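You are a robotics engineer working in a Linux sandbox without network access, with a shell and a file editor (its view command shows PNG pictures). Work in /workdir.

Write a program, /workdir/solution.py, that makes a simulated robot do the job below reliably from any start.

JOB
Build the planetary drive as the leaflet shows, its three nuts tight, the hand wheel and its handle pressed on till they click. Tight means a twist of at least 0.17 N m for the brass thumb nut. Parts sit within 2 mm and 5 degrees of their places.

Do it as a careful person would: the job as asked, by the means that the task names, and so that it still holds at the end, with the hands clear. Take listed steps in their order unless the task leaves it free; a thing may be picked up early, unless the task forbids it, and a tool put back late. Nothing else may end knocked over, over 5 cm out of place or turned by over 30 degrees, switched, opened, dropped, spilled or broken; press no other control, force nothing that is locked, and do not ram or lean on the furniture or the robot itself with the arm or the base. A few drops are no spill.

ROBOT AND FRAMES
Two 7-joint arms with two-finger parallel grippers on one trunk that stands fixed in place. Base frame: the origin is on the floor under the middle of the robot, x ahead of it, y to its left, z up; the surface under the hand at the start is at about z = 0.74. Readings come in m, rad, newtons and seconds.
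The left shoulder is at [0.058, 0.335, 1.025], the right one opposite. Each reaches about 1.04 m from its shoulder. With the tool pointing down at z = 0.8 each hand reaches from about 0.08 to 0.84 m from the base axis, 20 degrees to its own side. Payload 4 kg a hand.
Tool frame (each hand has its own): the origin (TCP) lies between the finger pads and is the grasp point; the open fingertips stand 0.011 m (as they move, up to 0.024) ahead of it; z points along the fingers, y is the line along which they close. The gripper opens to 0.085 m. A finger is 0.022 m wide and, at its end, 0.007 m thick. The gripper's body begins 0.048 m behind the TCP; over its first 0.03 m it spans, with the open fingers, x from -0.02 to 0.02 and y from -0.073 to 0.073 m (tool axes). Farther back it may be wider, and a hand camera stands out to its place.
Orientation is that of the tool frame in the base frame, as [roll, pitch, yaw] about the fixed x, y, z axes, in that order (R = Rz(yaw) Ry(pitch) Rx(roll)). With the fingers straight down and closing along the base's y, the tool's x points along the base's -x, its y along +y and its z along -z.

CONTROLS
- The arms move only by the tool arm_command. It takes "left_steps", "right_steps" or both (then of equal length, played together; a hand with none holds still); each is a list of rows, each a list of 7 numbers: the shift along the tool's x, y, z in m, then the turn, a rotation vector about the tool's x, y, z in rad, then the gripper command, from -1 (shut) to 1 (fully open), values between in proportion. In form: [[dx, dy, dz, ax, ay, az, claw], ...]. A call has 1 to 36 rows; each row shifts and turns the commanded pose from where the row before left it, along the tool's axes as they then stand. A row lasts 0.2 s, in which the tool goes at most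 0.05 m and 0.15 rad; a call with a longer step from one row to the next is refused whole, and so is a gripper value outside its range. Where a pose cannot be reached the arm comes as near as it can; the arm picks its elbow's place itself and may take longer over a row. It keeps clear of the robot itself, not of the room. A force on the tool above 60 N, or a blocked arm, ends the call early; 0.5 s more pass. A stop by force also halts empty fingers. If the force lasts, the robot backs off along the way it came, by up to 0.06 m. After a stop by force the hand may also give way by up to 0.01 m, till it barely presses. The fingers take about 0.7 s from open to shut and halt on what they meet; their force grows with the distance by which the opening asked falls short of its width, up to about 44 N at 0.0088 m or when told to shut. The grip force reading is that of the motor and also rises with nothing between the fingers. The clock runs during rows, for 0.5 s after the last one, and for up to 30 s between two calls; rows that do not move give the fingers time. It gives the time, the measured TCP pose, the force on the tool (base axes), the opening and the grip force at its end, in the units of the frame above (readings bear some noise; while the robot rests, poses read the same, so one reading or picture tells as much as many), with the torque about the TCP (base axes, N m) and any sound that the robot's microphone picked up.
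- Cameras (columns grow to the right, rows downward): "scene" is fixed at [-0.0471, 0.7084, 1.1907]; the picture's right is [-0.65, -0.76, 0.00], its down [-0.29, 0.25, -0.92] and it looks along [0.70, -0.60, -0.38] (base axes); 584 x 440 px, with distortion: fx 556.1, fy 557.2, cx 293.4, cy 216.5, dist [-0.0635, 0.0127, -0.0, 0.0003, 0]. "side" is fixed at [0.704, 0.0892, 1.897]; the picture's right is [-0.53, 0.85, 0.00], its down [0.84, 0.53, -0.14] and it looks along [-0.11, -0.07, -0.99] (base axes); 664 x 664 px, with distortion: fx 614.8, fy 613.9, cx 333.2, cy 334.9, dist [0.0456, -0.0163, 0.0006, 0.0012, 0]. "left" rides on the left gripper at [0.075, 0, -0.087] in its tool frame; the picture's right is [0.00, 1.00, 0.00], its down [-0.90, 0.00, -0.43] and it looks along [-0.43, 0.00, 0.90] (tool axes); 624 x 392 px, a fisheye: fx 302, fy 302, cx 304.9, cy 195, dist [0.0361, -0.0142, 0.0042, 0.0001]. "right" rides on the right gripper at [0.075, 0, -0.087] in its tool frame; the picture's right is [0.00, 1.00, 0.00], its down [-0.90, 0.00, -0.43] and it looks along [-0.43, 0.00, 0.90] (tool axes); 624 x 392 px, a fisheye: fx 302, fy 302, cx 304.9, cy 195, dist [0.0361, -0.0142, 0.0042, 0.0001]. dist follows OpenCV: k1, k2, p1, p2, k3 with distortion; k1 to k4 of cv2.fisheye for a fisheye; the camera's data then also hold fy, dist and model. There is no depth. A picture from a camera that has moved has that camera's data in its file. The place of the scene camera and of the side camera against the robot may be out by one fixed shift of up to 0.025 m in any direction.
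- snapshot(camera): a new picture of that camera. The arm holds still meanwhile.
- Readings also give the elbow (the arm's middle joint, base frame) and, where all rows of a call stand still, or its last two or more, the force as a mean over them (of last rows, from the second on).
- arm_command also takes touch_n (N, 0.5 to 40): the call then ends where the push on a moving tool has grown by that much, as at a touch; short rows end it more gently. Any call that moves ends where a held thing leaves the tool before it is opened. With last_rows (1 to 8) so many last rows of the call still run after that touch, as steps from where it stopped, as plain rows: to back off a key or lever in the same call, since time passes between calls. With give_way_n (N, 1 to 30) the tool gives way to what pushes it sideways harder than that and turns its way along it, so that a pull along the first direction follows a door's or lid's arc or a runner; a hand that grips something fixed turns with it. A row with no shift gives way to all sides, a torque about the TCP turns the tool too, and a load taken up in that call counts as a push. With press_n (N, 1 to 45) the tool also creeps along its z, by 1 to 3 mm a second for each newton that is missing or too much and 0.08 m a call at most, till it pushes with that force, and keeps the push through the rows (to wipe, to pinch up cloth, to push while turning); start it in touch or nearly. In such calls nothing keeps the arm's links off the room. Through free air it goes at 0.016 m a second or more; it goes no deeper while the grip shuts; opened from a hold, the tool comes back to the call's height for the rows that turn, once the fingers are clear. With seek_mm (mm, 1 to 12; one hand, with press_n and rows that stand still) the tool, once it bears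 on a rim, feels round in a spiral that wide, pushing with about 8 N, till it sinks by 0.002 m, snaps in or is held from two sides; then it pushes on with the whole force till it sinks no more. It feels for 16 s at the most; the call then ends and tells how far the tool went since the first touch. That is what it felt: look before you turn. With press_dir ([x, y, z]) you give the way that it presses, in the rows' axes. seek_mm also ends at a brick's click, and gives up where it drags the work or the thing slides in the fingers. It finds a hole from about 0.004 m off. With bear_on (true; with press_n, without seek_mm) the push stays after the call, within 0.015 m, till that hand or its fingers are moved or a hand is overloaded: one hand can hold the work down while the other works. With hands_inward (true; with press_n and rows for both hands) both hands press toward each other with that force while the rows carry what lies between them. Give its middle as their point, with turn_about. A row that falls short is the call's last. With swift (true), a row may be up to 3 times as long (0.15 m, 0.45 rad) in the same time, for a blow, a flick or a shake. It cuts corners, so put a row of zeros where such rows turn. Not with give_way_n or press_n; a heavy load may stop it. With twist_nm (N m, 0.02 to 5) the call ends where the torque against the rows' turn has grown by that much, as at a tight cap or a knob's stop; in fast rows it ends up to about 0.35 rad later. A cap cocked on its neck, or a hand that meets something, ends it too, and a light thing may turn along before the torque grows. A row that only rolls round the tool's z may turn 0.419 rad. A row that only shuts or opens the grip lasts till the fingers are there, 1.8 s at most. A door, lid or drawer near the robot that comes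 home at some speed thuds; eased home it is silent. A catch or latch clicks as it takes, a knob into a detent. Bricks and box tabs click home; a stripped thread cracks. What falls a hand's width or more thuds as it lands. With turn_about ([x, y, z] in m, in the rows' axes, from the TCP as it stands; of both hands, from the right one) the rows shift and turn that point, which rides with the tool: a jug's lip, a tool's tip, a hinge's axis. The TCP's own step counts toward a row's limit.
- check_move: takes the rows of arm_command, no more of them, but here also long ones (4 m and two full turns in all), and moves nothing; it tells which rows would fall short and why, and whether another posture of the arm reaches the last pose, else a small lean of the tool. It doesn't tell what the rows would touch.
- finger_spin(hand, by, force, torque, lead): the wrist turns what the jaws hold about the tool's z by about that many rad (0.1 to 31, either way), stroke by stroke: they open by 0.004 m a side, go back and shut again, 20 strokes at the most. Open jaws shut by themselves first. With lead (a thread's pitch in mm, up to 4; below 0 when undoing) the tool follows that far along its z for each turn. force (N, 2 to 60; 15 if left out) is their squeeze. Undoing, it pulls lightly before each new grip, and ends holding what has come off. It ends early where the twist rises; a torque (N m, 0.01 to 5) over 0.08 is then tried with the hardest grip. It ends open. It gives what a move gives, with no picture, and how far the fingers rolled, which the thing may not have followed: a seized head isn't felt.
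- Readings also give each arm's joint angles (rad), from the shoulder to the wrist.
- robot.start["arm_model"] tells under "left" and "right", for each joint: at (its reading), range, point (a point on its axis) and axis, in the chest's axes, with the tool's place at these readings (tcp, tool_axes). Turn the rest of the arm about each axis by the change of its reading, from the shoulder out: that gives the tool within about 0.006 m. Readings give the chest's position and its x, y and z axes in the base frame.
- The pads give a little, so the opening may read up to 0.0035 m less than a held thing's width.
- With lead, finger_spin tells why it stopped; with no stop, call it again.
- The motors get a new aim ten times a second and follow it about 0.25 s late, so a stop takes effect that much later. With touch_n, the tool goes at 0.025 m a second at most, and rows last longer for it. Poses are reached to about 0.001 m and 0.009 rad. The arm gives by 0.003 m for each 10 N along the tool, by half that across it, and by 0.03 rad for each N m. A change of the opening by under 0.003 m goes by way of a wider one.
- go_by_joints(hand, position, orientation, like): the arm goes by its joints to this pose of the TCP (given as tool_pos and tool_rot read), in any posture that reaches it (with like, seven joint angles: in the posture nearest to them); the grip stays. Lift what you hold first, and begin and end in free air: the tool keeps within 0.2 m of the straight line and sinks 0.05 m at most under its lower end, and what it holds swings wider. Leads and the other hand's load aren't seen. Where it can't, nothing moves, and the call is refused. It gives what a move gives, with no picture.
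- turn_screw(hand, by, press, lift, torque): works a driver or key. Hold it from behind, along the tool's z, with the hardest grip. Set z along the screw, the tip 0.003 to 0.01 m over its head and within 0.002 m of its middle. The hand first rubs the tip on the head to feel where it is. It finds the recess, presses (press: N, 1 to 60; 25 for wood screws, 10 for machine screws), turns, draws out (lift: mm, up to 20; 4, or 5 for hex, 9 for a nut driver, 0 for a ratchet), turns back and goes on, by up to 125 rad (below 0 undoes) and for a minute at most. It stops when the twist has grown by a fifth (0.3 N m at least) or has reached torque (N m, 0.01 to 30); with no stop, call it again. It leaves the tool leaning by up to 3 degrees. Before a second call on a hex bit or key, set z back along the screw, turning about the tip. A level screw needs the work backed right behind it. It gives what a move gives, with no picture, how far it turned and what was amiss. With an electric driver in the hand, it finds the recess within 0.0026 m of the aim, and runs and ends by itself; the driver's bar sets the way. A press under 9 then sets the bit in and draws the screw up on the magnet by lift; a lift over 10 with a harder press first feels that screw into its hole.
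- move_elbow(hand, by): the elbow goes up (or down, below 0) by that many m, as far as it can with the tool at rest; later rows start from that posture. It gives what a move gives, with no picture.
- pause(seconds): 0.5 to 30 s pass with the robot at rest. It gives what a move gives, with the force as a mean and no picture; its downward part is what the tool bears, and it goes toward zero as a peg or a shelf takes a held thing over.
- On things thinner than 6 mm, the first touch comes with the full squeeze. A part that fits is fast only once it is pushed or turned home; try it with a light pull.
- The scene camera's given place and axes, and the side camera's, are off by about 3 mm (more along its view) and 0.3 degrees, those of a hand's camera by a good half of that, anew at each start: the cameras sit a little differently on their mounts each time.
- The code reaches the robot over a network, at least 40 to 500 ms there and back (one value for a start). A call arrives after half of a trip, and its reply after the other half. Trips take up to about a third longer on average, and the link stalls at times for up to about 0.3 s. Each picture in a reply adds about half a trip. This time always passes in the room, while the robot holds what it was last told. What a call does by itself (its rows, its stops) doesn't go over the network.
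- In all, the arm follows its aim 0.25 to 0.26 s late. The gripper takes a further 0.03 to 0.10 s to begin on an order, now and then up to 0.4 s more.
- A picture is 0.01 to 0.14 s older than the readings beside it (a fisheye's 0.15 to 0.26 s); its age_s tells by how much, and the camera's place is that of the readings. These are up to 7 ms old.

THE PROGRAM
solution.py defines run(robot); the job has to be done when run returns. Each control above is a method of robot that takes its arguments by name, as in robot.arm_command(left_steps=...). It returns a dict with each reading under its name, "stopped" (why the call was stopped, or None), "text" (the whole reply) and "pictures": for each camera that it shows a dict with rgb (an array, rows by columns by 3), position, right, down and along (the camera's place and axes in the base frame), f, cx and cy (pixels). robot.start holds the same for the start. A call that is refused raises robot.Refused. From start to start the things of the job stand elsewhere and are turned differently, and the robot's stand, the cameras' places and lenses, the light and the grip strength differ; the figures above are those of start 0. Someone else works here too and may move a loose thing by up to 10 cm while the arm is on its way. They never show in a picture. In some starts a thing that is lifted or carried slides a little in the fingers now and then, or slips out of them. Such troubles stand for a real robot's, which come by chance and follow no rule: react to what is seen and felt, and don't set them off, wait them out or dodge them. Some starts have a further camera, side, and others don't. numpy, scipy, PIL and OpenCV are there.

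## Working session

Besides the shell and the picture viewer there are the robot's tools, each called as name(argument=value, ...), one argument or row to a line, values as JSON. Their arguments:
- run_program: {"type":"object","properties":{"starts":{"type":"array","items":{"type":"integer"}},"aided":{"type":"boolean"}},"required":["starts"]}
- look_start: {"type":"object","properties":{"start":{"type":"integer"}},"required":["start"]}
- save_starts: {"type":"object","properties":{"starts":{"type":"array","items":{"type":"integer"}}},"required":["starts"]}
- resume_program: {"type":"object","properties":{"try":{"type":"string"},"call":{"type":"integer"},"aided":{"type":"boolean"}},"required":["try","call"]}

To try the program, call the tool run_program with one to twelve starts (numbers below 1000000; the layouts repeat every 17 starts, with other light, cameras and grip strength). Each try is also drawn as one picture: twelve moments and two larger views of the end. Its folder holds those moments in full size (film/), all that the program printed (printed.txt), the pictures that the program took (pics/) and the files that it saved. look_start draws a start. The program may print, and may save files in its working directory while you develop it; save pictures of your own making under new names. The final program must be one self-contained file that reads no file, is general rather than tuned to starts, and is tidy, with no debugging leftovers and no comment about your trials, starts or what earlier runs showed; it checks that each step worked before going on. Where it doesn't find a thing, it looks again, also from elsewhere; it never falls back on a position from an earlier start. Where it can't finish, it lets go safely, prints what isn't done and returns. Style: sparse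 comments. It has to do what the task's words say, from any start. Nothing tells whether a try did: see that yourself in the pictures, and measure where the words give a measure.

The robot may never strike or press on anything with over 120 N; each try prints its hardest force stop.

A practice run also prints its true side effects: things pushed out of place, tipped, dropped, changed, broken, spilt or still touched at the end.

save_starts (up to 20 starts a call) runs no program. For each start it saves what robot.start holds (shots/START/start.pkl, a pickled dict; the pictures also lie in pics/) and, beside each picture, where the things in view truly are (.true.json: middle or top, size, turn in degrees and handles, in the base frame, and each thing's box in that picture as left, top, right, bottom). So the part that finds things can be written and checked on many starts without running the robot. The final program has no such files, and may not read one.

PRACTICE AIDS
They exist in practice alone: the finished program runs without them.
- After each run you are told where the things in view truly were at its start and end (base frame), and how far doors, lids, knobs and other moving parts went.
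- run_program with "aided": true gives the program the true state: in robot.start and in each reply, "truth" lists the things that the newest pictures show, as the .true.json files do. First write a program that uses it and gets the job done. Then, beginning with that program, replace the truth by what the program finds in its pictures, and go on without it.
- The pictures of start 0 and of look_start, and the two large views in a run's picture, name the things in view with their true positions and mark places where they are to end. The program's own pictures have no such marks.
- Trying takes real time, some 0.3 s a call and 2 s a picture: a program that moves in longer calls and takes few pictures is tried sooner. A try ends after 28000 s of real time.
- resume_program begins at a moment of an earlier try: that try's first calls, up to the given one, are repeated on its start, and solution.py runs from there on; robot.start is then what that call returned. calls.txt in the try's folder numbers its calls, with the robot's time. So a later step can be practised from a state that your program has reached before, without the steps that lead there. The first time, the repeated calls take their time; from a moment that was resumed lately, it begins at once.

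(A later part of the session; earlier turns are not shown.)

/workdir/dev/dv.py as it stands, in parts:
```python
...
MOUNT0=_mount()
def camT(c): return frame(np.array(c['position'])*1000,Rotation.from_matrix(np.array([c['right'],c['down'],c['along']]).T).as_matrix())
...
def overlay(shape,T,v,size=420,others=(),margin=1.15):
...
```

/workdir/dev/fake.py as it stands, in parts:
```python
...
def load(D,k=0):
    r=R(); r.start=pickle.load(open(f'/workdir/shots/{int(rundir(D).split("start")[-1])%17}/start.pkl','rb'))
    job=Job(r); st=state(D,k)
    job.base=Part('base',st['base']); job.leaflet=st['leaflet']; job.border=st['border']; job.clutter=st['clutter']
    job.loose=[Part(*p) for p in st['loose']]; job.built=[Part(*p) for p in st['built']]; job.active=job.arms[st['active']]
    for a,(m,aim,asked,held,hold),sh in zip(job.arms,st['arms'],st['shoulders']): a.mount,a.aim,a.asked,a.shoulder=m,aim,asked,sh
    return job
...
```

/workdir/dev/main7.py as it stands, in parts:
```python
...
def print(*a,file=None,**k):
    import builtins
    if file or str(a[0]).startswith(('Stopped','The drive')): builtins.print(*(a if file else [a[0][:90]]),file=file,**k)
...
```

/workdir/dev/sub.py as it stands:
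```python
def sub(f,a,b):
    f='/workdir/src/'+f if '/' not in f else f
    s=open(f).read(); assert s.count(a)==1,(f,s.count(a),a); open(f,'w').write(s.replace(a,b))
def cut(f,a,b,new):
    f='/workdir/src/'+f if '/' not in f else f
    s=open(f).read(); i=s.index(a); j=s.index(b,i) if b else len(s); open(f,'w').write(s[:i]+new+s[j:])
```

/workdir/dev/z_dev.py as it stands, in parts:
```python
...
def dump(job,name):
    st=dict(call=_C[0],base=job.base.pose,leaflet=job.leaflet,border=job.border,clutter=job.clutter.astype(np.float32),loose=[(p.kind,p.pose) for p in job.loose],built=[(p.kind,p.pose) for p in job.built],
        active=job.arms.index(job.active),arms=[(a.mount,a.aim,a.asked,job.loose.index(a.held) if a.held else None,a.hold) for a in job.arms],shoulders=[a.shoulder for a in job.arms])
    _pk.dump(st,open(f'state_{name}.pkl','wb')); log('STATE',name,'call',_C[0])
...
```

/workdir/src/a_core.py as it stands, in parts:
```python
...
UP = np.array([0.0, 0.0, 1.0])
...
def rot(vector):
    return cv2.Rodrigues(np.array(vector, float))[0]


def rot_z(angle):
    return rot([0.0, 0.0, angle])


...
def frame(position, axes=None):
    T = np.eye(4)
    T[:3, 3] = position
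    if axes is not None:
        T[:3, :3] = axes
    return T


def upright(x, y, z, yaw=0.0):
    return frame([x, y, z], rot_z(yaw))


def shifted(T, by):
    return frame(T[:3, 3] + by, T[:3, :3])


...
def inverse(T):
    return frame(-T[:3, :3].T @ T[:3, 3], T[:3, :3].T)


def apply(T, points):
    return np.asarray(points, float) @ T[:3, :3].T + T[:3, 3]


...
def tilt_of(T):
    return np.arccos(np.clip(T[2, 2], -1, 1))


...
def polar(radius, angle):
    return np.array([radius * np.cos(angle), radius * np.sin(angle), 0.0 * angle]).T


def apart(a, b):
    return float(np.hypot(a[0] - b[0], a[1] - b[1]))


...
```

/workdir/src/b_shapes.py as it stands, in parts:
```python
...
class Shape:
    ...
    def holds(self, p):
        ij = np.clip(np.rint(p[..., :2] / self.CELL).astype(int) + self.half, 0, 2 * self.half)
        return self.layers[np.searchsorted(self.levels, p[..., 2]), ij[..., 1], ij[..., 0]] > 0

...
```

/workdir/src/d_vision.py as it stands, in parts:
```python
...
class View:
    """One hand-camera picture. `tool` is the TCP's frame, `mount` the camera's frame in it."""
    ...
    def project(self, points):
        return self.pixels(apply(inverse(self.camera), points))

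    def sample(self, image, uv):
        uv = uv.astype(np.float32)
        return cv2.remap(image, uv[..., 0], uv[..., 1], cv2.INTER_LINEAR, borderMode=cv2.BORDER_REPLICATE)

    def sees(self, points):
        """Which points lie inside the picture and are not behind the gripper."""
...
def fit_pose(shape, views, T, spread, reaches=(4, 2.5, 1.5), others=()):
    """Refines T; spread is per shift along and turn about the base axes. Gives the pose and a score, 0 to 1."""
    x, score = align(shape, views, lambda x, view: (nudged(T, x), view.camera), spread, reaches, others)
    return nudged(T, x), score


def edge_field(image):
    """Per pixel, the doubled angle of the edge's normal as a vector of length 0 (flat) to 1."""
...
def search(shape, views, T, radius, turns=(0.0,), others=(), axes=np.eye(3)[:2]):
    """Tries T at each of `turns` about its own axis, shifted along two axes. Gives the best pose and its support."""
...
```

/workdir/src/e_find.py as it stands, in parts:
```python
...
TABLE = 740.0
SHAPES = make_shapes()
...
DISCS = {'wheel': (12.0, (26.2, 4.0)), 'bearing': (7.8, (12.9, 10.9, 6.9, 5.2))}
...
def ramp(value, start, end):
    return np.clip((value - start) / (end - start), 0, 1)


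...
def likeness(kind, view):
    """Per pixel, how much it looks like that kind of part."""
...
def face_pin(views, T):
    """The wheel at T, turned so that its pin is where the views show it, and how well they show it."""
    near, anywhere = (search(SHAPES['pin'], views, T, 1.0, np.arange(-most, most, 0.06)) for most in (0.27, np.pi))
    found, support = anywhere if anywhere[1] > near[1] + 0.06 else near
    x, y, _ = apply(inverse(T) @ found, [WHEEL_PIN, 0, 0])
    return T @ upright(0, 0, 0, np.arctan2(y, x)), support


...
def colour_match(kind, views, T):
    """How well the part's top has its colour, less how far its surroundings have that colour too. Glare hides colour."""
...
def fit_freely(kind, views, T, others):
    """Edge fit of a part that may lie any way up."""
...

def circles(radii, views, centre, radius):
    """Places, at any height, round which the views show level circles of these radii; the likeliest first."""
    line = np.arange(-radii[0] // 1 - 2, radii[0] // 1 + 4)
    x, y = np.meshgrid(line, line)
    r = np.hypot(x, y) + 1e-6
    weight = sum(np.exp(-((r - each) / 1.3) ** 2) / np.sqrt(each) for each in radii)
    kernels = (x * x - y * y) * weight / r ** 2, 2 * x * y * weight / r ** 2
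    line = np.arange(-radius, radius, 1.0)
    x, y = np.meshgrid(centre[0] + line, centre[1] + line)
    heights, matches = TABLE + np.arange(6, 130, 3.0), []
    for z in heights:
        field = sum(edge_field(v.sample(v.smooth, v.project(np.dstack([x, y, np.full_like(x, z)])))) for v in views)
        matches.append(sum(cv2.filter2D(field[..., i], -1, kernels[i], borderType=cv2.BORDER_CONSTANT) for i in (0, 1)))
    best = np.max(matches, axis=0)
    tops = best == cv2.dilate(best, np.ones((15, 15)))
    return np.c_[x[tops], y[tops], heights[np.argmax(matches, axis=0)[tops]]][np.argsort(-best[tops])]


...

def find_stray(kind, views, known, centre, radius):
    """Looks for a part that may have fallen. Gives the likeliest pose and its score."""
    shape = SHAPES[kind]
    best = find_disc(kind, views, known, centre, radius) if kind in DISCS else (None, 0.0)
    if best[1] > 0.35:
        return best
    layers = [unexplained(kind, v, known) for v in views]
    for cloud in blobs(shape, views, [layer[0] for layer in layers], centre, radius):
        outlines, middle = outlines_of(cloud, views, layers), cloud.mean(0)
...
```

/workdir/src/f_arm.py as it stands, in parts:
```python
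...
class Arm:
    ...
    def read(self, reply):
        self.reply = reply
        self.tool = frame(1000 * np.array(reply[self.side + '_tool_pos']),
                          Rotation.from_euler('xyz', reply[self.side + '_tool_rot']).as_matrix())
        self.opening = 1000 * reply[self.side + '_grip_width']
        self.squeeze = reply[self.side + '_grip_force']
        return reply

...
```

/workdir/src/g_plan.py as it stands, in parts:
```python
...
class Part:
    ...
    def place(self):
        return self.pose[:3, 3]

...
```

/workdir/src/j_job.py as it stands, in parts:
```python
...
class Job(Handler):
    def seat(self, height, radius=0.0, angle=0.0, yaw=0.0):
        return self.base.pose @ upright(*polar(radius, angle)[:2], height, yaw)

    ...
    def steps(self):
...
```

View /tmp/a.png

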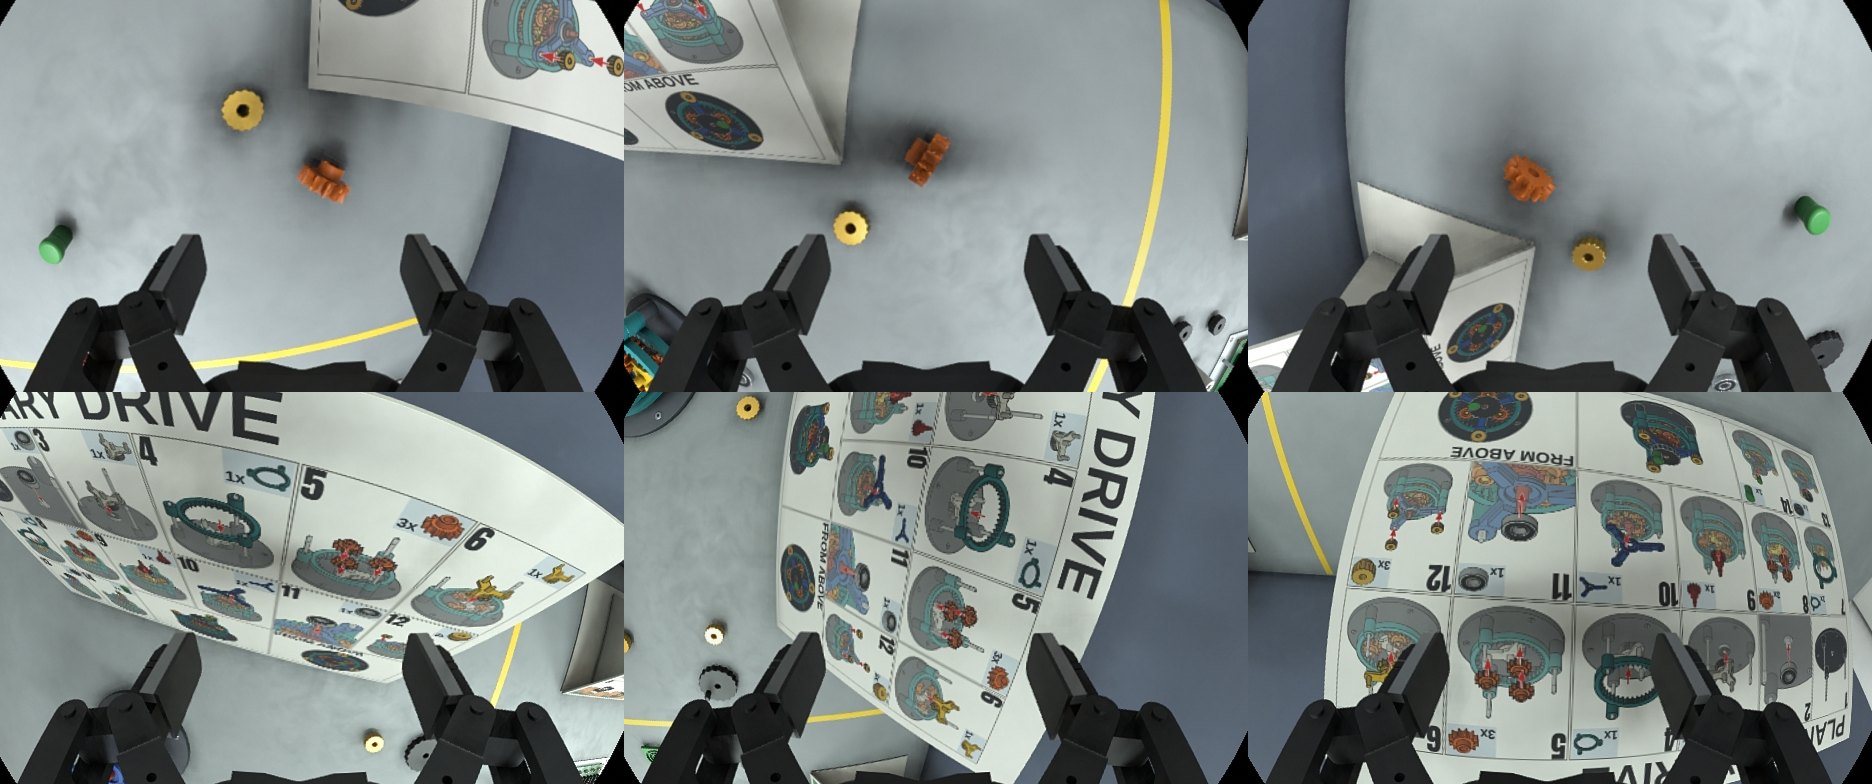

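```bash
cd /workdir; python - <<'E'
import cv2,glob,numpy as np,json
fs=sorted(glob.glob('runs/041_start156/pics/*.png'))
for f in fs[-75:]:
    j=json.load(open(f[:-3]+'json')); print(f[-13:-4],np.round(np.array(j['position'])*1000).astype(int),end=' | ')
E
cat dev/dv.py
```

```text
430_right [ 440 -206  976] | 432_right [ 564 -205  962] | 434_right [ 695 -200  967] | 436_right [ 791 -306 1063] | 439_right [ 854 -237 1097] | 441_right [ 916 -307 1144] | 443_right [ 864 -387 1099] | 446_right [ 835 -351 1095] | 448_right [ 900 -265 1070] | 450_right [ 819 -201 1094] | 452_right [ 758 -273 1017] | 455_right [ 715 -276  985] | 457_right [ 783 -202 1017] | 459_right [ 863 -268 1007] | 461_right [ 801 -351 1019] | 464_right [ 782 -339 1013] | 466_right [ 840 -254 1018] | 468_right [ 758 -189 1012] | 470_right [ 690 -265 1008] | 472_right [ 669 -267  997] | 474_right [ 737 -190  996] | 476_right [ 819 -254  998] | 478_right [ 762 -340  998] | 481_right [ 808 -276 1011] | 483_right [ 860 -188 1024] | 485_right [ 775 -132 1018] | 487_right [ 715 -212  995] | 489_right [ 668 -220  995] | 491_right [ 727 -140  997] | 493_right [ 814 -198  998] | 496_right [ 762 -286  999] | 498_right [ 786 -333 1015] | 500_right [ 841 -250 1017] | 502_right [ 760 -187 1012] | 504_right [ 693 -262 1008] | 506_right [ 667 -263  995] | 508_right [ 738 -188  997] | 510_right [ 819 -252  999] | 512_right [ 762 -337  996] | 515_right [ 809 -276 1017] | 518_right [ 860 -188 1025] | 520_right [ 777 -132 1017] | 522_right [ 715 -213  994] | 525_right [ 290 -329  974] | 528_right [ 443 -321  974] | 531_right [ 563 -318  961] | 533_right [ 694 -321  967] | /539_left [296 198 978] | /542_left [442 190 972] | /545_left [567 188 965] | /547_left [696 182 966] | 553_right [ 788 -295 1058] | 555_right [ 850 -224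 1094] | 557_right [ 916 -291 1134] | 559_right [ 862 -374 1099] | 562_right [ 838 -355 1096] | 564_right [ 898 -270 1071] | 566_right [ 820 -204 1092] | 568_right [ 760 -277 1016] | 571_right [ 713 -283  983] | 574_right [ 786 -205 1018] | 576_right [ 863 -272 1009] | 578_right [ 803 -356 1018] | 582_right [ 866 -302 1096] | 584_right [ 911 -217 1139] | 586_right [ 840 -156 1090] | 588_right [ 786 -232 1057] | 591_right [ 745 -241  990] | 593_right [ 801 -161 1064] | 595_right [ 884 -221 1048] | 597_right [ 831 -307 1064] | 599_right [ 839 -256 1071] | 602_right [ 885 -165 1078] | 604_right [ 800 -110 1079] | 606_right [ 750 -190 1010] | import sys,glob,pickle; sys.path.insert(0,'/workdir/dev')
for f in sorted(glob.glob('/workdir/src/[a-e]_*.py')): exec(open(f).read())
from PIL import Image
from geo import grid
def _mount():
    a=np.array([-np.sin(0.4446),0,np.cos(0.4446)]); r=np.array([0,1.,0])
    return frame([75.2,0,-87.4],np.array([r,np.cross(a,r),a]).T)
MOUNT0=_mount()
def camT(c): return frame(np.array(c['position'])*1000,Rotation.from_matrix(np.array([c['right'],c['down'],c['along']]).T).as_matrix())
def pk(D,t): return pickle.load(open(glob.glob(f'/workdir/runs/{D}*/v_{t}.pkl')[0],'rb'))
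def oldview(D,t,mount=None,src='cam'):
    c=pk(D,t)
    tool=camT(c)@inverse(MOUNT0) if src=='cam' else frame(c['p']*1000,c['R'])
    return View(c,tool,MOUNT0 if mount is None else mount,c.get('w',0.085)*1000)
def overlay(shape,T,v,size=420,others=(),margin=1.15):
    p,d=visible_edges(shape,T,v,others)
    uv=v.project(apply(T,p)) if len(p) else v.project(T[None,:3,3])
    lo,hi=uv.min(0),uv.max(0); c=(lo+hi)/2; h=max((hi-lo).max()/2*margin+3,20); s=size/(2*h)
    M=np.array([[s,0,size/2-s*c[0]],[0,s,size/2-s*c[1]]])
    im=cv2.warpAffine(v.rgb,M,(size,size),flags=cv2.INTER_CUBIC)
    im=((im/255.)**0.8*255).astype(np.uint8)
    for q in uv*s+M[:,2]: cv2.circle(im,(int(q[0]*16),int(q[1]*16)),14,(255,0,255),-1,cv2.LINE_AA,4)
    return im
def rundir(D): return sorted(glob.glob(f'/workdir/runs/{D}*'))[0]
def wv(D,n):
    c=pickle.load(open(f'{rundir(D)}/w_{n:03d}.pkl','rb')); c['rgb']=cv2.imdecode(c['png'],1)
    v=View(c,c['tool'],c['mount'],c['opening']); v.side=c['side']; return v
def wraw(D,n): return pickle.load(open(f'{rundir(D)}/w_{n:03d}.pkl','rb'))
def show(D,n,kind=None,size=460,T=None,margin=1.25):
    v=wv(D,n); c=wraw(D,n)
    if kind is None and c['held']: kind,T=c['held'],v.tool@c['hold']
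    elif T is None:
        ps=[p for k,p in c['parts'] if k==kind]; T=min(ps,key=lambda p:apart(p[:3,3],v.tool[:3,3]))
    im=overlay(SHAPES[kind],T,v,size,margin=margin); cv2.putText(im,f'{n} {kind}',(4,16),0,0.55,(255,255,0),1); return im
def state(D,k): return pickle.load(open(rundir(D)+f'/state_{k:02d}.pkl','rb'))
def scene(v,parts,cen,half=100,size=900,dots=True,only=None):
    uv0=v.project(np.array(cen,float)[None])[0]; s=size/(2*half)
    M=np.array([[s,0,size/2-s*uv0[0]],[0,s,size/2-s*uv0[1]]])
    im=cv2.warpAffine(v.rgb,M,(size,size),flags=cv2.INTER_CUBIC); im=((im/255.)**0.8*255).astype(np.uint8)
    for j,(k,P) in enumerate(parts if dots else []):
        if only and k not in only: continue
        p,d=visible_edges(SHAPES[k],P,v,[(SHAPES[a],b) for i,(a,b) in enumerate(parts) if i!=j])
        if len(p):
            for q in v.project(apply(P,p))*s+M[:,2]: cv2.circle(im,(int(q[0]*16),int(q[1]*16)),18,(255,0,255),-1,cv2.LINE_AA,4)
    return im
```

```bash
cd /workdir; python - <<'E'
import cv2,glob,numpy as np,json
fs=sorted(glob.glob('runs/041_start156/pics/*.png'))
for f in fs[-100:-74]:
    j=json.load(open(f[:-3]+'json')); print(f.split('/')[-1][:-4],np.round(np.array(j['position'])*1000).astype(int),end=' | ')
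E
```

```text
286_right [ 540 -346  896] | 293_right [611  70 946] | 303_right [613  68 986] | 305_right [ 405 -230  894] | 313_right [689  -8 945] | 325_right [686 -11 986] | 327_right [ 783 -161  924] | 337_right [686  21 958] | 343_right [682  23 986] | 358_left [662  46 986] | 360_left [904 276 904] | 369_left [626 -29 990] | 380_left [ 621  -20 1005] | 384_left [ 522 -299  886] | 391_left [654 -77 971] | 397_left [654 -74 972] | 407_left [665  46 999] | 409_left [680 -53 997] | 411_left [581 -76 998] | 413_left [552  21 998] | 415_left [289 306 976] | 417_left [443 306 977] | 421_left [558 306 962] | 424_left [697 300 965] | 427_right [ 292 -216  975] | 430_right [ 440 -206  976] | 
```

```bash
cd /workdir; python - <<'E'
import cv2,glob,numpy as np,json
D='runs/041_start156/pics/'
ims=[cv2.resize(cv2.imread(D+n+'_left.png')[20:300,130:480],None,fx=1.8,fy=1.8,interpolation=cv2.INTER_CUBIC) for n in('391','397','407','409','411','413')]
cv2.imwrite('/tmp/a.png',np.vstack([np.hstack(ims[:3]),np.hstack(ims[3:])]))
E
sed -n '384,408p' runs/041_start156/calls.txt | tr '\n' ';'
```

```text
384 572.6 s arm_command;385 573.0 s snapshot;386 574.6 s arm_command;387 574.8 s snapshot;388 577.0 s arm_command;389 577.2 s snapshot;390 580.5 s arm_command;391 580.7 s snapshot;392 584.5 s arm_command;393 584.7 s snapshot;394 588.2 s arm_command;395 588.4 s snapshot;396 592.3 s arm_command;397 592.4 s snapshot;398 602.1 s arm_command;399 603.4 s arm_command;400 603.6 s snapshot;401 607.6 s arm_command;402 607.8 s snapshot;403 611.2 s arm_command;404 611.4 s snapshot;405 615.3 s arm_command;406 615.5 s snapshot;407 625.7 s arm_command;408 625.9 s snapshot;
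```

View /tmp/a.png

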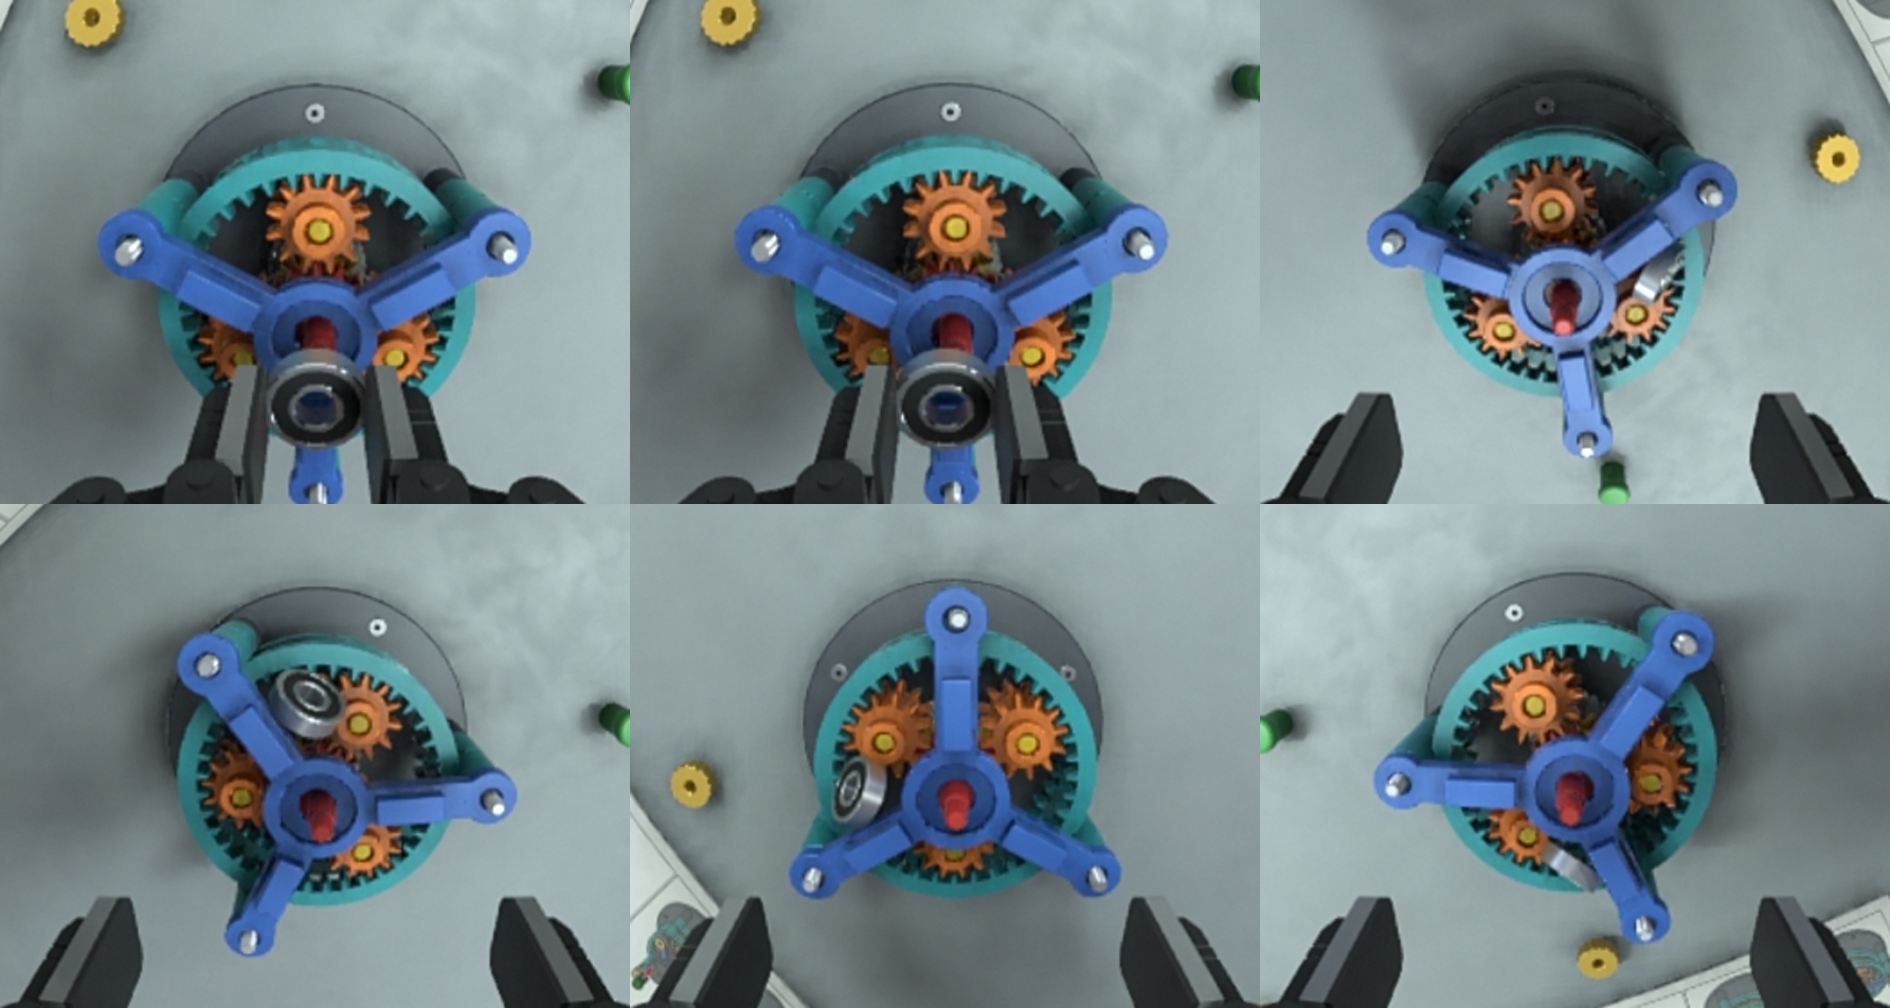

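```bash
cd /workdir; cat > dev/case.py <<'E'
import sys,glob,json; sys.path.insert(0,'/workdir/dev')
def log(*a):
    if LOUD: print(*a)
LOUD=True
exec(open('/workdir/dev/dv.py').read())
for f in sorted(glob.glob('/workdir/src/[f-j]_*.py')): exec(open(f).read())
def pv(run,name):
    c=json.load(open(f'/workdir/runs/{run}/pics/{name}.json')); c['rgb']=cv2.imread(f'/workdir/runs/{run}/pics/{name}.png')[...,::-1]
    return View(c,camT(c)@inverse(MOUNT0),MOUNT0,85)
def stack(base,n):
    """Known (kind, pose) pairs after n steps."""
    j=Job.__new__(Job); j.base=Part('base',base); j.built=[]; j.loose=[]
    for s in j.steps()[:n]: j.built.append(Part(s.kind,s.seat()))
    return [('base',base)]+[(p.kind,p.pose) for p in j.built]
E
cat > /tmp/t.py <<'E'
exec(open('/workdir/dev/case.py').read())
import time
V=[pv('041_start156',f'{n}_left') for n in(407,409,411,413)]
known=stack(upright(615,-10,740),13)
# per-view correction from the bridge
for v in V:
    T0=known[-1][1]
    T,s=fit_pose(SHAPES['bridge'],[v],T0,(2,2,1,0,0,0.01)); print(np.round(T[:3,3]-T0[:3,3],1),round(s,2))
    v.tool=T0@inverse(T)@v.tool
pickle.dump([(v.rgb,v.tool) for v in V],open('/tmp/v156.pkl','wb'))
t=time.time()
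T,s=find_stray('bearing',V,known,np.array([615,-10,840.]),140); print(s,T is not None and np.round(apply(T,SHAPES['bearing'].middle)),time.time()-t)
for name in ('436','439'): pass
W=[pv('041_start156',f'{n}_right') for n in(599,602,604,606)]
T,s=find_stray('bearing',W,known,np.array([800,-190,760.]),90); print(s,T is not None and np.round(apply(T,SHAPES['bearing'].middle)))
E
python /tmp/t.py; grep -n "TROUBLE\|traced\|DROP" runs/036_*/log.txt | cut -c10-130 | awk '!s[$3 $4 $5 $6 $7 $8 substr($1,1,8)]++' | head -70
```

```text
[-0.8 -0.9 -0.9] 0.61
[-1.   0.2 -1.6] 0.62
[ 0.8  0.5 -1.9] 0.6
[ 0.6 -0.9 -1.3] 0.58
    disc bearing at [ 544. -142.  746.] tilt 30 low -5.9 inside 0.22 score 0.27
    stray bearing misfit 1.67 tilt 122 at [748.  10. 885.] low 132.4 score 0.28
    stray bearing misfit 1.61 tilt 56 at [748.  14. 884.] low 131.1 score 0.23
    stray bearing misfit 1.68 tilt 24 at [749.  12. 883.] low 135.0 score 0.21
    stray bearing misfit 1.68 tilt 149 at [747.  10. 885.] low 134.9 score 0.29
    stray bearing misfit 1.73 tilt 3 at [747.  11. 886.] low 141.3 score 0.21
    stray bearing misfit 3.00 tilt 1 at [750.  11. 744.] low 0.1 score 0.01
    stray bearing misfit 1.70 tilt 170 at [746.  11. 885.] low 138.9 score 0.27
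    stray bearing misfit 3.00 tilt 180 at [749.  12. 744.] low -0.2 score 0.01
    stray bearing misfit 2.02 tilt 92 at [ 757. -146.  815.] low 61.9 score 0.36
    stray bearing misfit 2.15 tilt 88 at [ 762. -146.  816.] low 62.8 score 0.34
    stray bearing misfit 2.13 tilt 11 at [ 757. -147.  815.] low 68.9 score 0.16
    stray bearing misfit 3.00 tilt 3 at [ 760. -143.  744.] low 0.3 score 0.04
    stray bearing misfit 2.27 tilt 175 at [ 761. -138.  816.] low 70.8 score 0.14
    stray bearing misfit 3.00 tilt 178 at [ 760. -144.  745.] low -0.2 score 0.05
    stray bearing misfit 1.85 tilt 53 at [ 756. -101.  806.] low 54.0 score 0.32
    stray bearing misfit 1.88 tilt 93 at [ 761. -111.  801.] low 48.3 score 0.23
    stray bearing misfit 1.99 tilt 134 at [ 761. -105.  811.] low 58.3 score 0.23
    stray bearing misfit 2.06 tilt 72 at [ 761. -113.  819.] low 66.1 score 0.20
    stray bearing misfit 2.05 tilt 5 at [ 760. -109.  805.] low 60.5 score 0.19
    stray bearing misfit 2.99 tilt 2 at [ 762. -106.  745.] low 0.7 score 0.04
    stray bearing misfit 2.06 tilt 179 at [ 760. -109.  807.] low 62.2 score 0.21
    stray bearing misfit 3.00 tilt 178 at [ 760. -105.  745.] low -0.2 score 0.04
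0.049036528024099635 [ 541. -142.  743.] 4.678412437438965
    disc bearing at [ 845. -255.  854.] tilt 25 low 101.4 inside 0.00 score 0.36
    disc bearing at [ 852. -119.  857.] tilt 35 low 103.6 inside 0.00 score 0.37
    disc bearing at [ 859. -259.  746.] tilt 44 low -10.0 inside 0.41 score 0.38
    disc bearing at [ 802. -109.  764.] tilt 32 low 13.2 inside 0.00 score 0.27
    disc bearing at [ 844. -215.  848.] tilt 13 low 96.4 inside 0.00 score 0.36
    disc bearing at [ 724. -263.  821.] tilt 30 low 65.9 inside 0.00 score 0.17
    disc bearing at [ 732. -247.  848.] tilt 44 low 91.9 inside 0.00 score 0.16
0.3678699100146628 [ 852. -118.  854.]
start119/log.txt:39:[46 93s] DROP bearing [  0.   0. 105.]
start119/log.txt:40:[46 93s] TROUBLE provoked
start119/log.txt:77:[55 105s]   traced bearing score 0.00 False
start119/log.txt:92:[78 152s]   traced bearing score 0.09 at [720.3 506.7 792.7] tilt 30
start119/log.txt:111:[94 182s]   traced bearing score 0.09 at [684.7 501.4 823.3] tilt 12
start119/log.txt:180:[111 221s]   traced bearing score 0.13 at [ 597.3 -453.2  842.2] tilt 44
start119/log.txt:228:[169 308s] DROP planet [-73.  30.  84.]
start119/log.txt:259:[186 340s]   traced planet score 0.53 at [592.6  72.5 745.7] tilt 19
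start119/log.txt:271:[194 360s]   traced bearing score 0.17 at [686.3  11.5 762.2] tilt 53
start119/log.txt:336:[228 421s]   traced bearing score 0.20 at [513.5 435.5 756.5] tilt 49
start119/log.txt:364:[244 455s]   traced planet score 0.55 at [592.9  72.5 745.3] tilt 20
start119/log.txt:380:[252 472s]   traced bearing score 0.16 at [660.3  62.2 796.5] tilt 27
start119/log.txt:391:[261 491s]   traced bearing score 0.10 at [728.6 498.7 856.1] tilt 14
start119/log.txt:426:[292 544s]   traced planet score 0.56 at [505.   21.6 739.8] tilt 1
start119/log.txt:452:[300 564s]   traced bearing score 0.11 at [565.8  41.  861. ] tilt 45
start119/log.txt:605:[482 817s] DROP bridge [ -1. 109. 109.]
start119/log.txt:627:[499 848s]   traced bridge score 0.50 at [681.6 167.9 742.9] tilt 5
start119/log.txt:718:[532 923s]   traced bearing score 0.18 at [512.1 435.6 758.7] tilt 50
start119/log.txt:792:[549 965s]   traced bearing score 0.18 at [1049.8 -138.7  853.6] tilt 15
start119/log.txt:801:[559 991s]   traced bearing score 0.06 at [764.2 555.5 861.4] tilt 20
start119/log.txt:808:[565 1002s] TROUBLE the bridge is not between the fingers
start119/log.txt:905:[606 1074s]   traced bearing score 0.20 at [512.8 435.5 753.7] tilt 47
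start119/log.txt:916:[614 1094s]   traced bearing score 0.09 at [869.4 575.3 814.4] tilt 21
start119/log.txt:927:[623 1113s]   traced bearing score 0.10 at [651.4 -65.6 821.6] tilt 25
start119/log.txt:945:[644 1146s] TROUBLE no bearing in sight
start119/log.txt:1041:[682 1219s]   traced bearing score 0.19 at [512.3 435.9 756.7] tilt 47
start119/log.txt:1051:[690 1238s]   traced bearing score 0.03 at [807.1 540.4 851.2] tilt 37
start119/log.txt:1120:[709 1276s]   traced bearing score 0.14 at [ 627.5 -479.1  848.5] tilt 6
start119/log.txt:1191:[725 1315s]   traced bearing score 0.25 at [ 755.3 -579.8  748.8] tilt 39
start119/log.txt:1254:[755 1374s]   traced bearing score 0.36 at [512.1 433.9 751.7] tilt 90
start119/log.txt:1306:[783 1425s]   traced bearing score 0.55 at [503.7  37.8 739.2] tilt 1
start119/log.txt:1439:[1075 2064s] DROP wheel [ -2.  -8. 121.]
start119/log.txt:1466:[1093 2101s]   traced handle score 0.54 at [ 703.1 -121.6  740.2] tilt 0
start119/log.txt:1490:[1093 2101s]   traced wheel score 0.00 False
start119/log.txt:1523:[1124 2170s]   traced wheel score 0.41 at [734.1 -85.6 759.9] tilt 160
start119/log.txt:1552:[1155 2248s]   traced wheel score 0.54 at [489.4  46.9 740.1] tilt 0
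start119/log.txt:1559:[1162 2260s] TROUBLE the wheel cannot be brought to its place in this grip
start120/log.txt:65:[73 126s] TROUBLE the ring is not where it was
start120/log.txt:91:[90 157s]   traced ring score 0.61 at [650.9 201.2 739.9] tilt 0
start120/log.txt:109:[112 208s] TROUBLE the ring is not seated
start120/log.txt:135:[128 236s]   traced ring score 0.59 at [621.3 -38.  829. ] tilt 8
start120/log.txt:152:[136 256s]   traced sun carrier score 0.45 at [747.5 -19.4 740.4] tilt 1
start120/log.txt:185:[169 310s]   traced ring score 0.60 at [347.1  -3.3 740.3] tilt 0
start120/log.txt:206:[194 348s] DROP planet [-70.   7.  70.]
start120/log.txt:207:[194 348s] TROUBLE provoked
start120/log.txt:235:[211 377s]   traced planet score 0.55 at [556.   -6.9 747.9] tilt 1
start120/log.txt:269:[241 445s]   traced planet score 0.61 at [477.9 -74.6 739.9] tilt 0
start120/log.txt:366:[363 596s] DROP planet [  9. -54. 105.]
start120/log.txt:396:[380 623s]   traced planet score 0.55 at [ 633.5 -176.5  759.5] tilt 180
start120/log.txt:429:[409 670s]   traced planet score 0.58 at [486.6 -35.9 759.8] tilt 180
start120/log.txt:461:[438 716s]   traced planet score 0.51 at [439.    0.1 759.9] tilt 179
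start120/log.txt:492:[466 764s]   traced planet score 0.53 at [485.4 -37.9 760. ] tilt 179
start120/log.txt:523:[494 813s]   traced planet score 0.41 at [495.  -43.2 760. ] tilt 137
start120/log.txt:555:[522 864s]   traced planet score 0.52 at [447.7 -12.3 740.9] tilt 0
start120/log.txt:636:[621 990s] TROUBLE the right hand was stopped: stopped in row 7 (right hand): the held thing left th
start120/log.txt:662:[638 1018s]   traced nut score 0.54 at [ 392.6 -257.6  752.8] tilt 90
start120/log.txt:693:[666 1062s]   traced nut score 0.62 at [455.8 -20.5 740.6] tilt 2
start120/log.txt:733:[747 1237s] DROP nut [-32.  54. 108.]
start120/log.txt:759:[764 1266s]   traced nut score 0.62 at [515.   41.9 745.5] tilt 48
start120/log.txt:791:[794 1311s]   traced nut score 0.57 at [455.  -19.9 739.8] tilt 1
start122/log.txt:39:[41 86s] DROP bearing [ -1.   0. 110.]
start122/log.txt:40:[41 86s] TROUBLE provoked
start122/log.txt:66:[59 126s]   traced bearing score 0.68 at [667.1 113.6 746.9] tilt 32
start122/log.txt:67:[59 126s] TROUBLE no way to grip the bearing
start122/log.txt:87:[76 162s]   traced bearing score 0.67 at [667.3 113.5 747. ] tilt 32
start122/log.txt:109:[93 197s]   traced bearing score 0.66 at [667.1 113.5 747. ] tilt 32
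start122/log.txt:130:[110 231s]   traced bearing score 0.65 at [667.2 113.8 747. ] tilt 32
start122/log.txt:152:[127 267s]   traced bearing score 0.67 at [667.1 113.6 747.1] tilt 32
start122/log.txt:172:[144 301s]   traced bearing score 0.65 at [667.1 113.7 746.9] tilt 32
start122/log.txt:192:[161 334s]   traced bearing score 0.68 at [667.  113.4 747. ] tilt 32
```

```bash
cd /workdir; python - <<'E'
import sys; sys.path.insert(0,'dev')
from sub import *
cut('e_find.py','def circles(','def find_stray(','''def leans(*rings):
    """Turns that tilt the vertical; each ring is (tilt, number of directions)."""
    return [rot(polar(tilt, 2 * np.pi * i / count)) for tilt, count in rings for i in range(count)]


def circles(radii, views, centre, radius, lean):
    """(match, frame) of the places round which the views show circles of these radii, square to the z of `lean`."""
    line = np.arange(-radii[0] // 1 - 2, radii[0] // 1 + 4)
    x, y = np.meshgrid(line, line)
    r = np.hypot(x, y) + 1e-6
    weight = sum(np.exp(-((r - each) / 1.3) ** 2) / np.sqrt(each) for each in radii)
    kernels = (x * x - y * y) * weight / r ** 2, 2 * x * y * weight / r ** 2
    middle = frame([*centre[:2], TABLE + 66], lean)
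    span = np.abs(lean.T) @ [radius, radius, 60]
    x, y = np.meshgrid(*(np.arange(-s, s, 1.0) for s in np.minimum(span[:2], max(radius, 75))))
    heights, matches = np.arange(-span[2], span[2], 3.0), []
    views = [v for v in views if apply(inverse(middle) @ v.camera, [0, 0, 0])[2] > 50]
    if not views:
        return []
    for z in heights:
        plane = apply(middle, np.dstack([x, y, np.full_like(x, z)]))
        field = sum(edge_field(v.sample(v.smooth, v.project(plane))) for v in views) / np.sqrt(len(views))
        match = sum(cv2.filter2D(field[..., i], -1, kernels[i], borderType=cv2.BORDER_CONSTANT) for i in (0, 1))
        matches.append(match * (np.abs(plane[..., 2] - middle[2, 3]) < 62))
    best = np.max(matches, axis=0)
    tops = best == cv2.dilate(best, np.ones((15, 15)))
    places = apply(middle, np.c_[x[tops], y[tops], heights[np.argmax(matches, axis=0)[tops]]])
    return [(match, frame(place, lean)) for match, place in zip(best[tops], places)]


def overlap(shape, pose, others):
    """The share of the part that would be inside the table or the other parts."""
    skin = apply(pose, shape.skin)
    return np.mean(sum(other.holds(apply(inverse(P), skin)) for other, P in others) + (skin[:, 2] < TABLE))


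def floats(shape, pose, others):
    return not any(overlap(shape, shifted(pose, -down * UP), others) for down in (3, 6))


def find_disc(kind, views, known, places, tilts):
    """Tries a grey disc, which does not stand out by its colour, at the best of these circles, tilted further by
    each of `tilts`. Gives the likeliest pose and its score."""
    shape, thickness, best = SHAPES[kind], DISCS[kind][0], (None, 0.0)
    for _, face in sorted(places, key=lambda place: -place[0])[:8]:
        near = [v for v in views if v.sees(face[None, :3, 3])[0]]
        others = [(SHAPES[k], T) for k, T in known if apart(T[:3, 3], face[:3, 3]) < SHAPES[k].radius + shape.radius + 20]
        poses = [face @ frame(0 * UP, tilt) @ upright(0, 0, -thickness) for tilt in tilts]
        if len(near) < 2 or colour_match(kind, near, poses[0]) < 0.5:
            continue
        T = max((search(shape, near, T, 3.0, axes=face[:3, :2].T) for T in poses), key=lambda found: found[1])[0]
        if kind == 'wheel':
            T, support = face_pin(near, T)
            if support < 0.16:
                T = T @ frame(thickness * UP, rot_z(np.arctan2(T[2, 1], T[2, 0])) @ rot([np.pi, 0, 0]))
        pose, score = fit_freely(kind, near, T, others)
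        log(f'    disc {kind} at {np.round(face[:3, 3])} match {_:.0f} tilt {np.degrees(tilt_of(pose)):.0f} inside {overlap(shape, pose, others):.2f} floats {floats(shape, pose, others)} score {score:.2f}')
        score -= overlap(shape, pose, others) + 0.3 * floats(shape, pose, others)
        best = max(best, (pose, score), key=lambda found: found[1])
    return best


''')
E
cat > /tmp/t.py <<'E'
exec(open('/workdir/dev/case.py').read())
import time
V=[pv('041_start156',f'{n}_left') for n in(407,409,411,413)]
for v,(_,T) in zip(V,pickle.load(open('/tmp/v156.pkl','rb'))): v.tool=T
known=stack(upright(615,-10,740),13)
t=time.time()
P=[p for L in leans((0.6,8),(1.0,12),(1.4,14)) for p in circles(DISCS['bearing'][1],V,np.array([615,-10,840.]),65,L)]
print(time.time()-t)
T,s=find_disc('bearing',V,known,P,leans((0,1),(0.2,6))); print(s,np.round(apply(T,SHAPES['bearing'].middle)),np.degrees(tilt_of(T)),time.time()-t)
pickle.dump(T,open('/tmp/T156.pkl','wb'))
E
python /tmp/t.py
```

```text
19.217804193496704Traceback (most recent call last):
  File "/tmp/t.py", line 9, in <module>
    T,s=find_disc('bearing',V,known,P,leans((0,1),(0.2,6))); print(s,np.round(apply(T,SHAPES['bearing'].middle)),np.degrees(tilt_of(T)),time.time()-t)
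                                                                              ~~~~~^^^^^^^^^^^^^^^^^^^^^^^^^^^^
  File "<string>", line 53, in apply
TypeError: 'NoneType' object is not subscriptable
```

```bash
cd /workdir; cat >> /tmp/t.py <<'E'
E
sed -i 's/^T,s=find_disc.*/for m,F in sorted(P,key=lambda p:-p[0])[:14]: print(round(float(m),1),np.round(F[:3,3]),np.round(F[:3,2],2),round(colour_match("bearing",V,F@upright(0,0,-7.8)),2))\nprint()\nfor m,F in sorted([p for p in P if np.linalg.norm(p[1][:3,3]-[647,-27,816])<8],key=lambda p:-p[0])[:5]: print(round(float(m),1),np.round(F[:3,3]),np.round(F[:3,2],2),round(colour_match("bearing",V,F@upright(0,0,-7.8)),2))/; $d' /tmp/t.py; python /tmp/t.py
```

```text
17.705057382583618
87.5 [614.  -9. 822.] [ 0.4  -0.4   0.83] 0.0
85.5 [617. -10. 823.] [-0.56  0.    0.83] 0.0
85.3 [615. -12. 828.] [ 0.   -0.56  0.83] 0.0
84.0 [616. -10. 825.] [ 0.56 -0.    0.83] 0.0
83.7 [614. -12. 831.] [-0.4  -0.4   0.83] 0.0
82.0 [617. -11. 822.] [-0.4   0.4   0.83] 0.0
80.5 [615. -10. 824.] [0.4  0.4  0.83] 0.0
80.1 [615. -12. 823.] [0.   0.56 0.83] 0.0
76.8 [615. -10. 830.] [ 0.73 -0.42  0.54] 0.0
76.4 [585. -11. 813.] [ 0.   -0.56  0.83] 0.0
74.0 [584. -11. 809.] [-0.4  -0.4   0.83] 0.01
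73.6 [584. -11. 810.] [-0.4   0.4   0.83] 0.0
73.1 [584. -10. 811.] [0.   0.56 0.83] 0.0
72.5 [584.  44. 828.] [ 0.42 -0.73  0.54] 0.0

72.3 [647. -29. 816.] [ 0.   -0.56  0.83] 0.19
71.4 [648. -29. 817.] [ 0.43 -0.89  0.17] 1.0
62.7 [648. -30. 816.] [ 0.42 -0.73  0.54] 0.78
57.2 [645. -29. 816.] [-0.4  -0.4   0.83] 0.03
56.8 [646. -29. 815.] [ 0.4  -0.4   0.83] 0.14
```

```bash
cd /workdir; python - <<'E'
import sys; sys.path.insert(0,'dev')
from sub import *
cut('e_find.py','''    for z in heights:
        plane =''','''    best = np.max(matches''','''    greys = [likeness('grey', v) for v in views]
    for z in heights:
        plane = apply(middle, np.dstack([x, y, np.full_like(x, z)]))
        pixels = [v.project(plane) for v in views]
        field = sum(edge_field(v.sample(v.smooth, uv)) for v, uv in zip(views, pixels)) / np.sqrt(len(views))
        match = sum(cv2.filter2D(field[..., i], -1, kernels[i], borderType=cv2.BORDER_CONSTANT) for i in (0, 1))
        grey = cv2.blur(np.mean([v.sample(g, uv) for v, g, uv in zip(views, greys, pixels)], axis=0), (17, 17))
        matches.append(match * ramp(grey, 0.1, 0.5) * (np.abs(plane[..., 2] - middle[2, 3]) < 62))
''')
E
cat > /tmp/t.py <<'E'
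exec(open('/workdir/dev/case.py').read())
import time
V=[pv('041_start156',f'{n}_left') for n in(407,409,411,413)]
for v,(_,T) in zip(V,pickle.load(open('/tmp/v156.pkl','rb'))): v.tool=T
known=stack(upright(615,-10,740),13)
t=time.time()
P=[p for L in leans((0.6,8),(1.0,12),(1.4,14)) for p in circles(DISCS['bearing'][1],V,np.array([615,-10,840.]),65,L)]
print(time.time()-t)
T,s=find_disc('bearing',V,known,P,leans((0,1),(0.2,6))); print(s,np.round(apply(T,SHAPES['bearing'].middle)),np.degrees(tilt_of(T)),time.time()-t)
pickle.dump(T,open('/tmp/T156.pkl','wb'))
cv2.imwrite('/tmp/a.png',np.hstack([overlay(SHAPES['bearing'],T,v,400,[(SHAPES[k],P) for k,P in known],2.5)[...,::-1] for v in V]))
E
python /tmp/t.py
```

```text
19.42963480949402
    disc bearing at [648. -29. 817.] match 71 tilt 69 inside 0.02 floats False score 0.52
    disc bearing at [648. -30. 816.] match 63 tilt 66 inside 0.02 floats False score 0.62
    disc bearing at [648. -29. 815.] match 56 tilt 47 inside 0.06 floats False score 0.32
0.5985788905171655 [646. -27. 817.] 65.64878224611056 20.677709579467773
```

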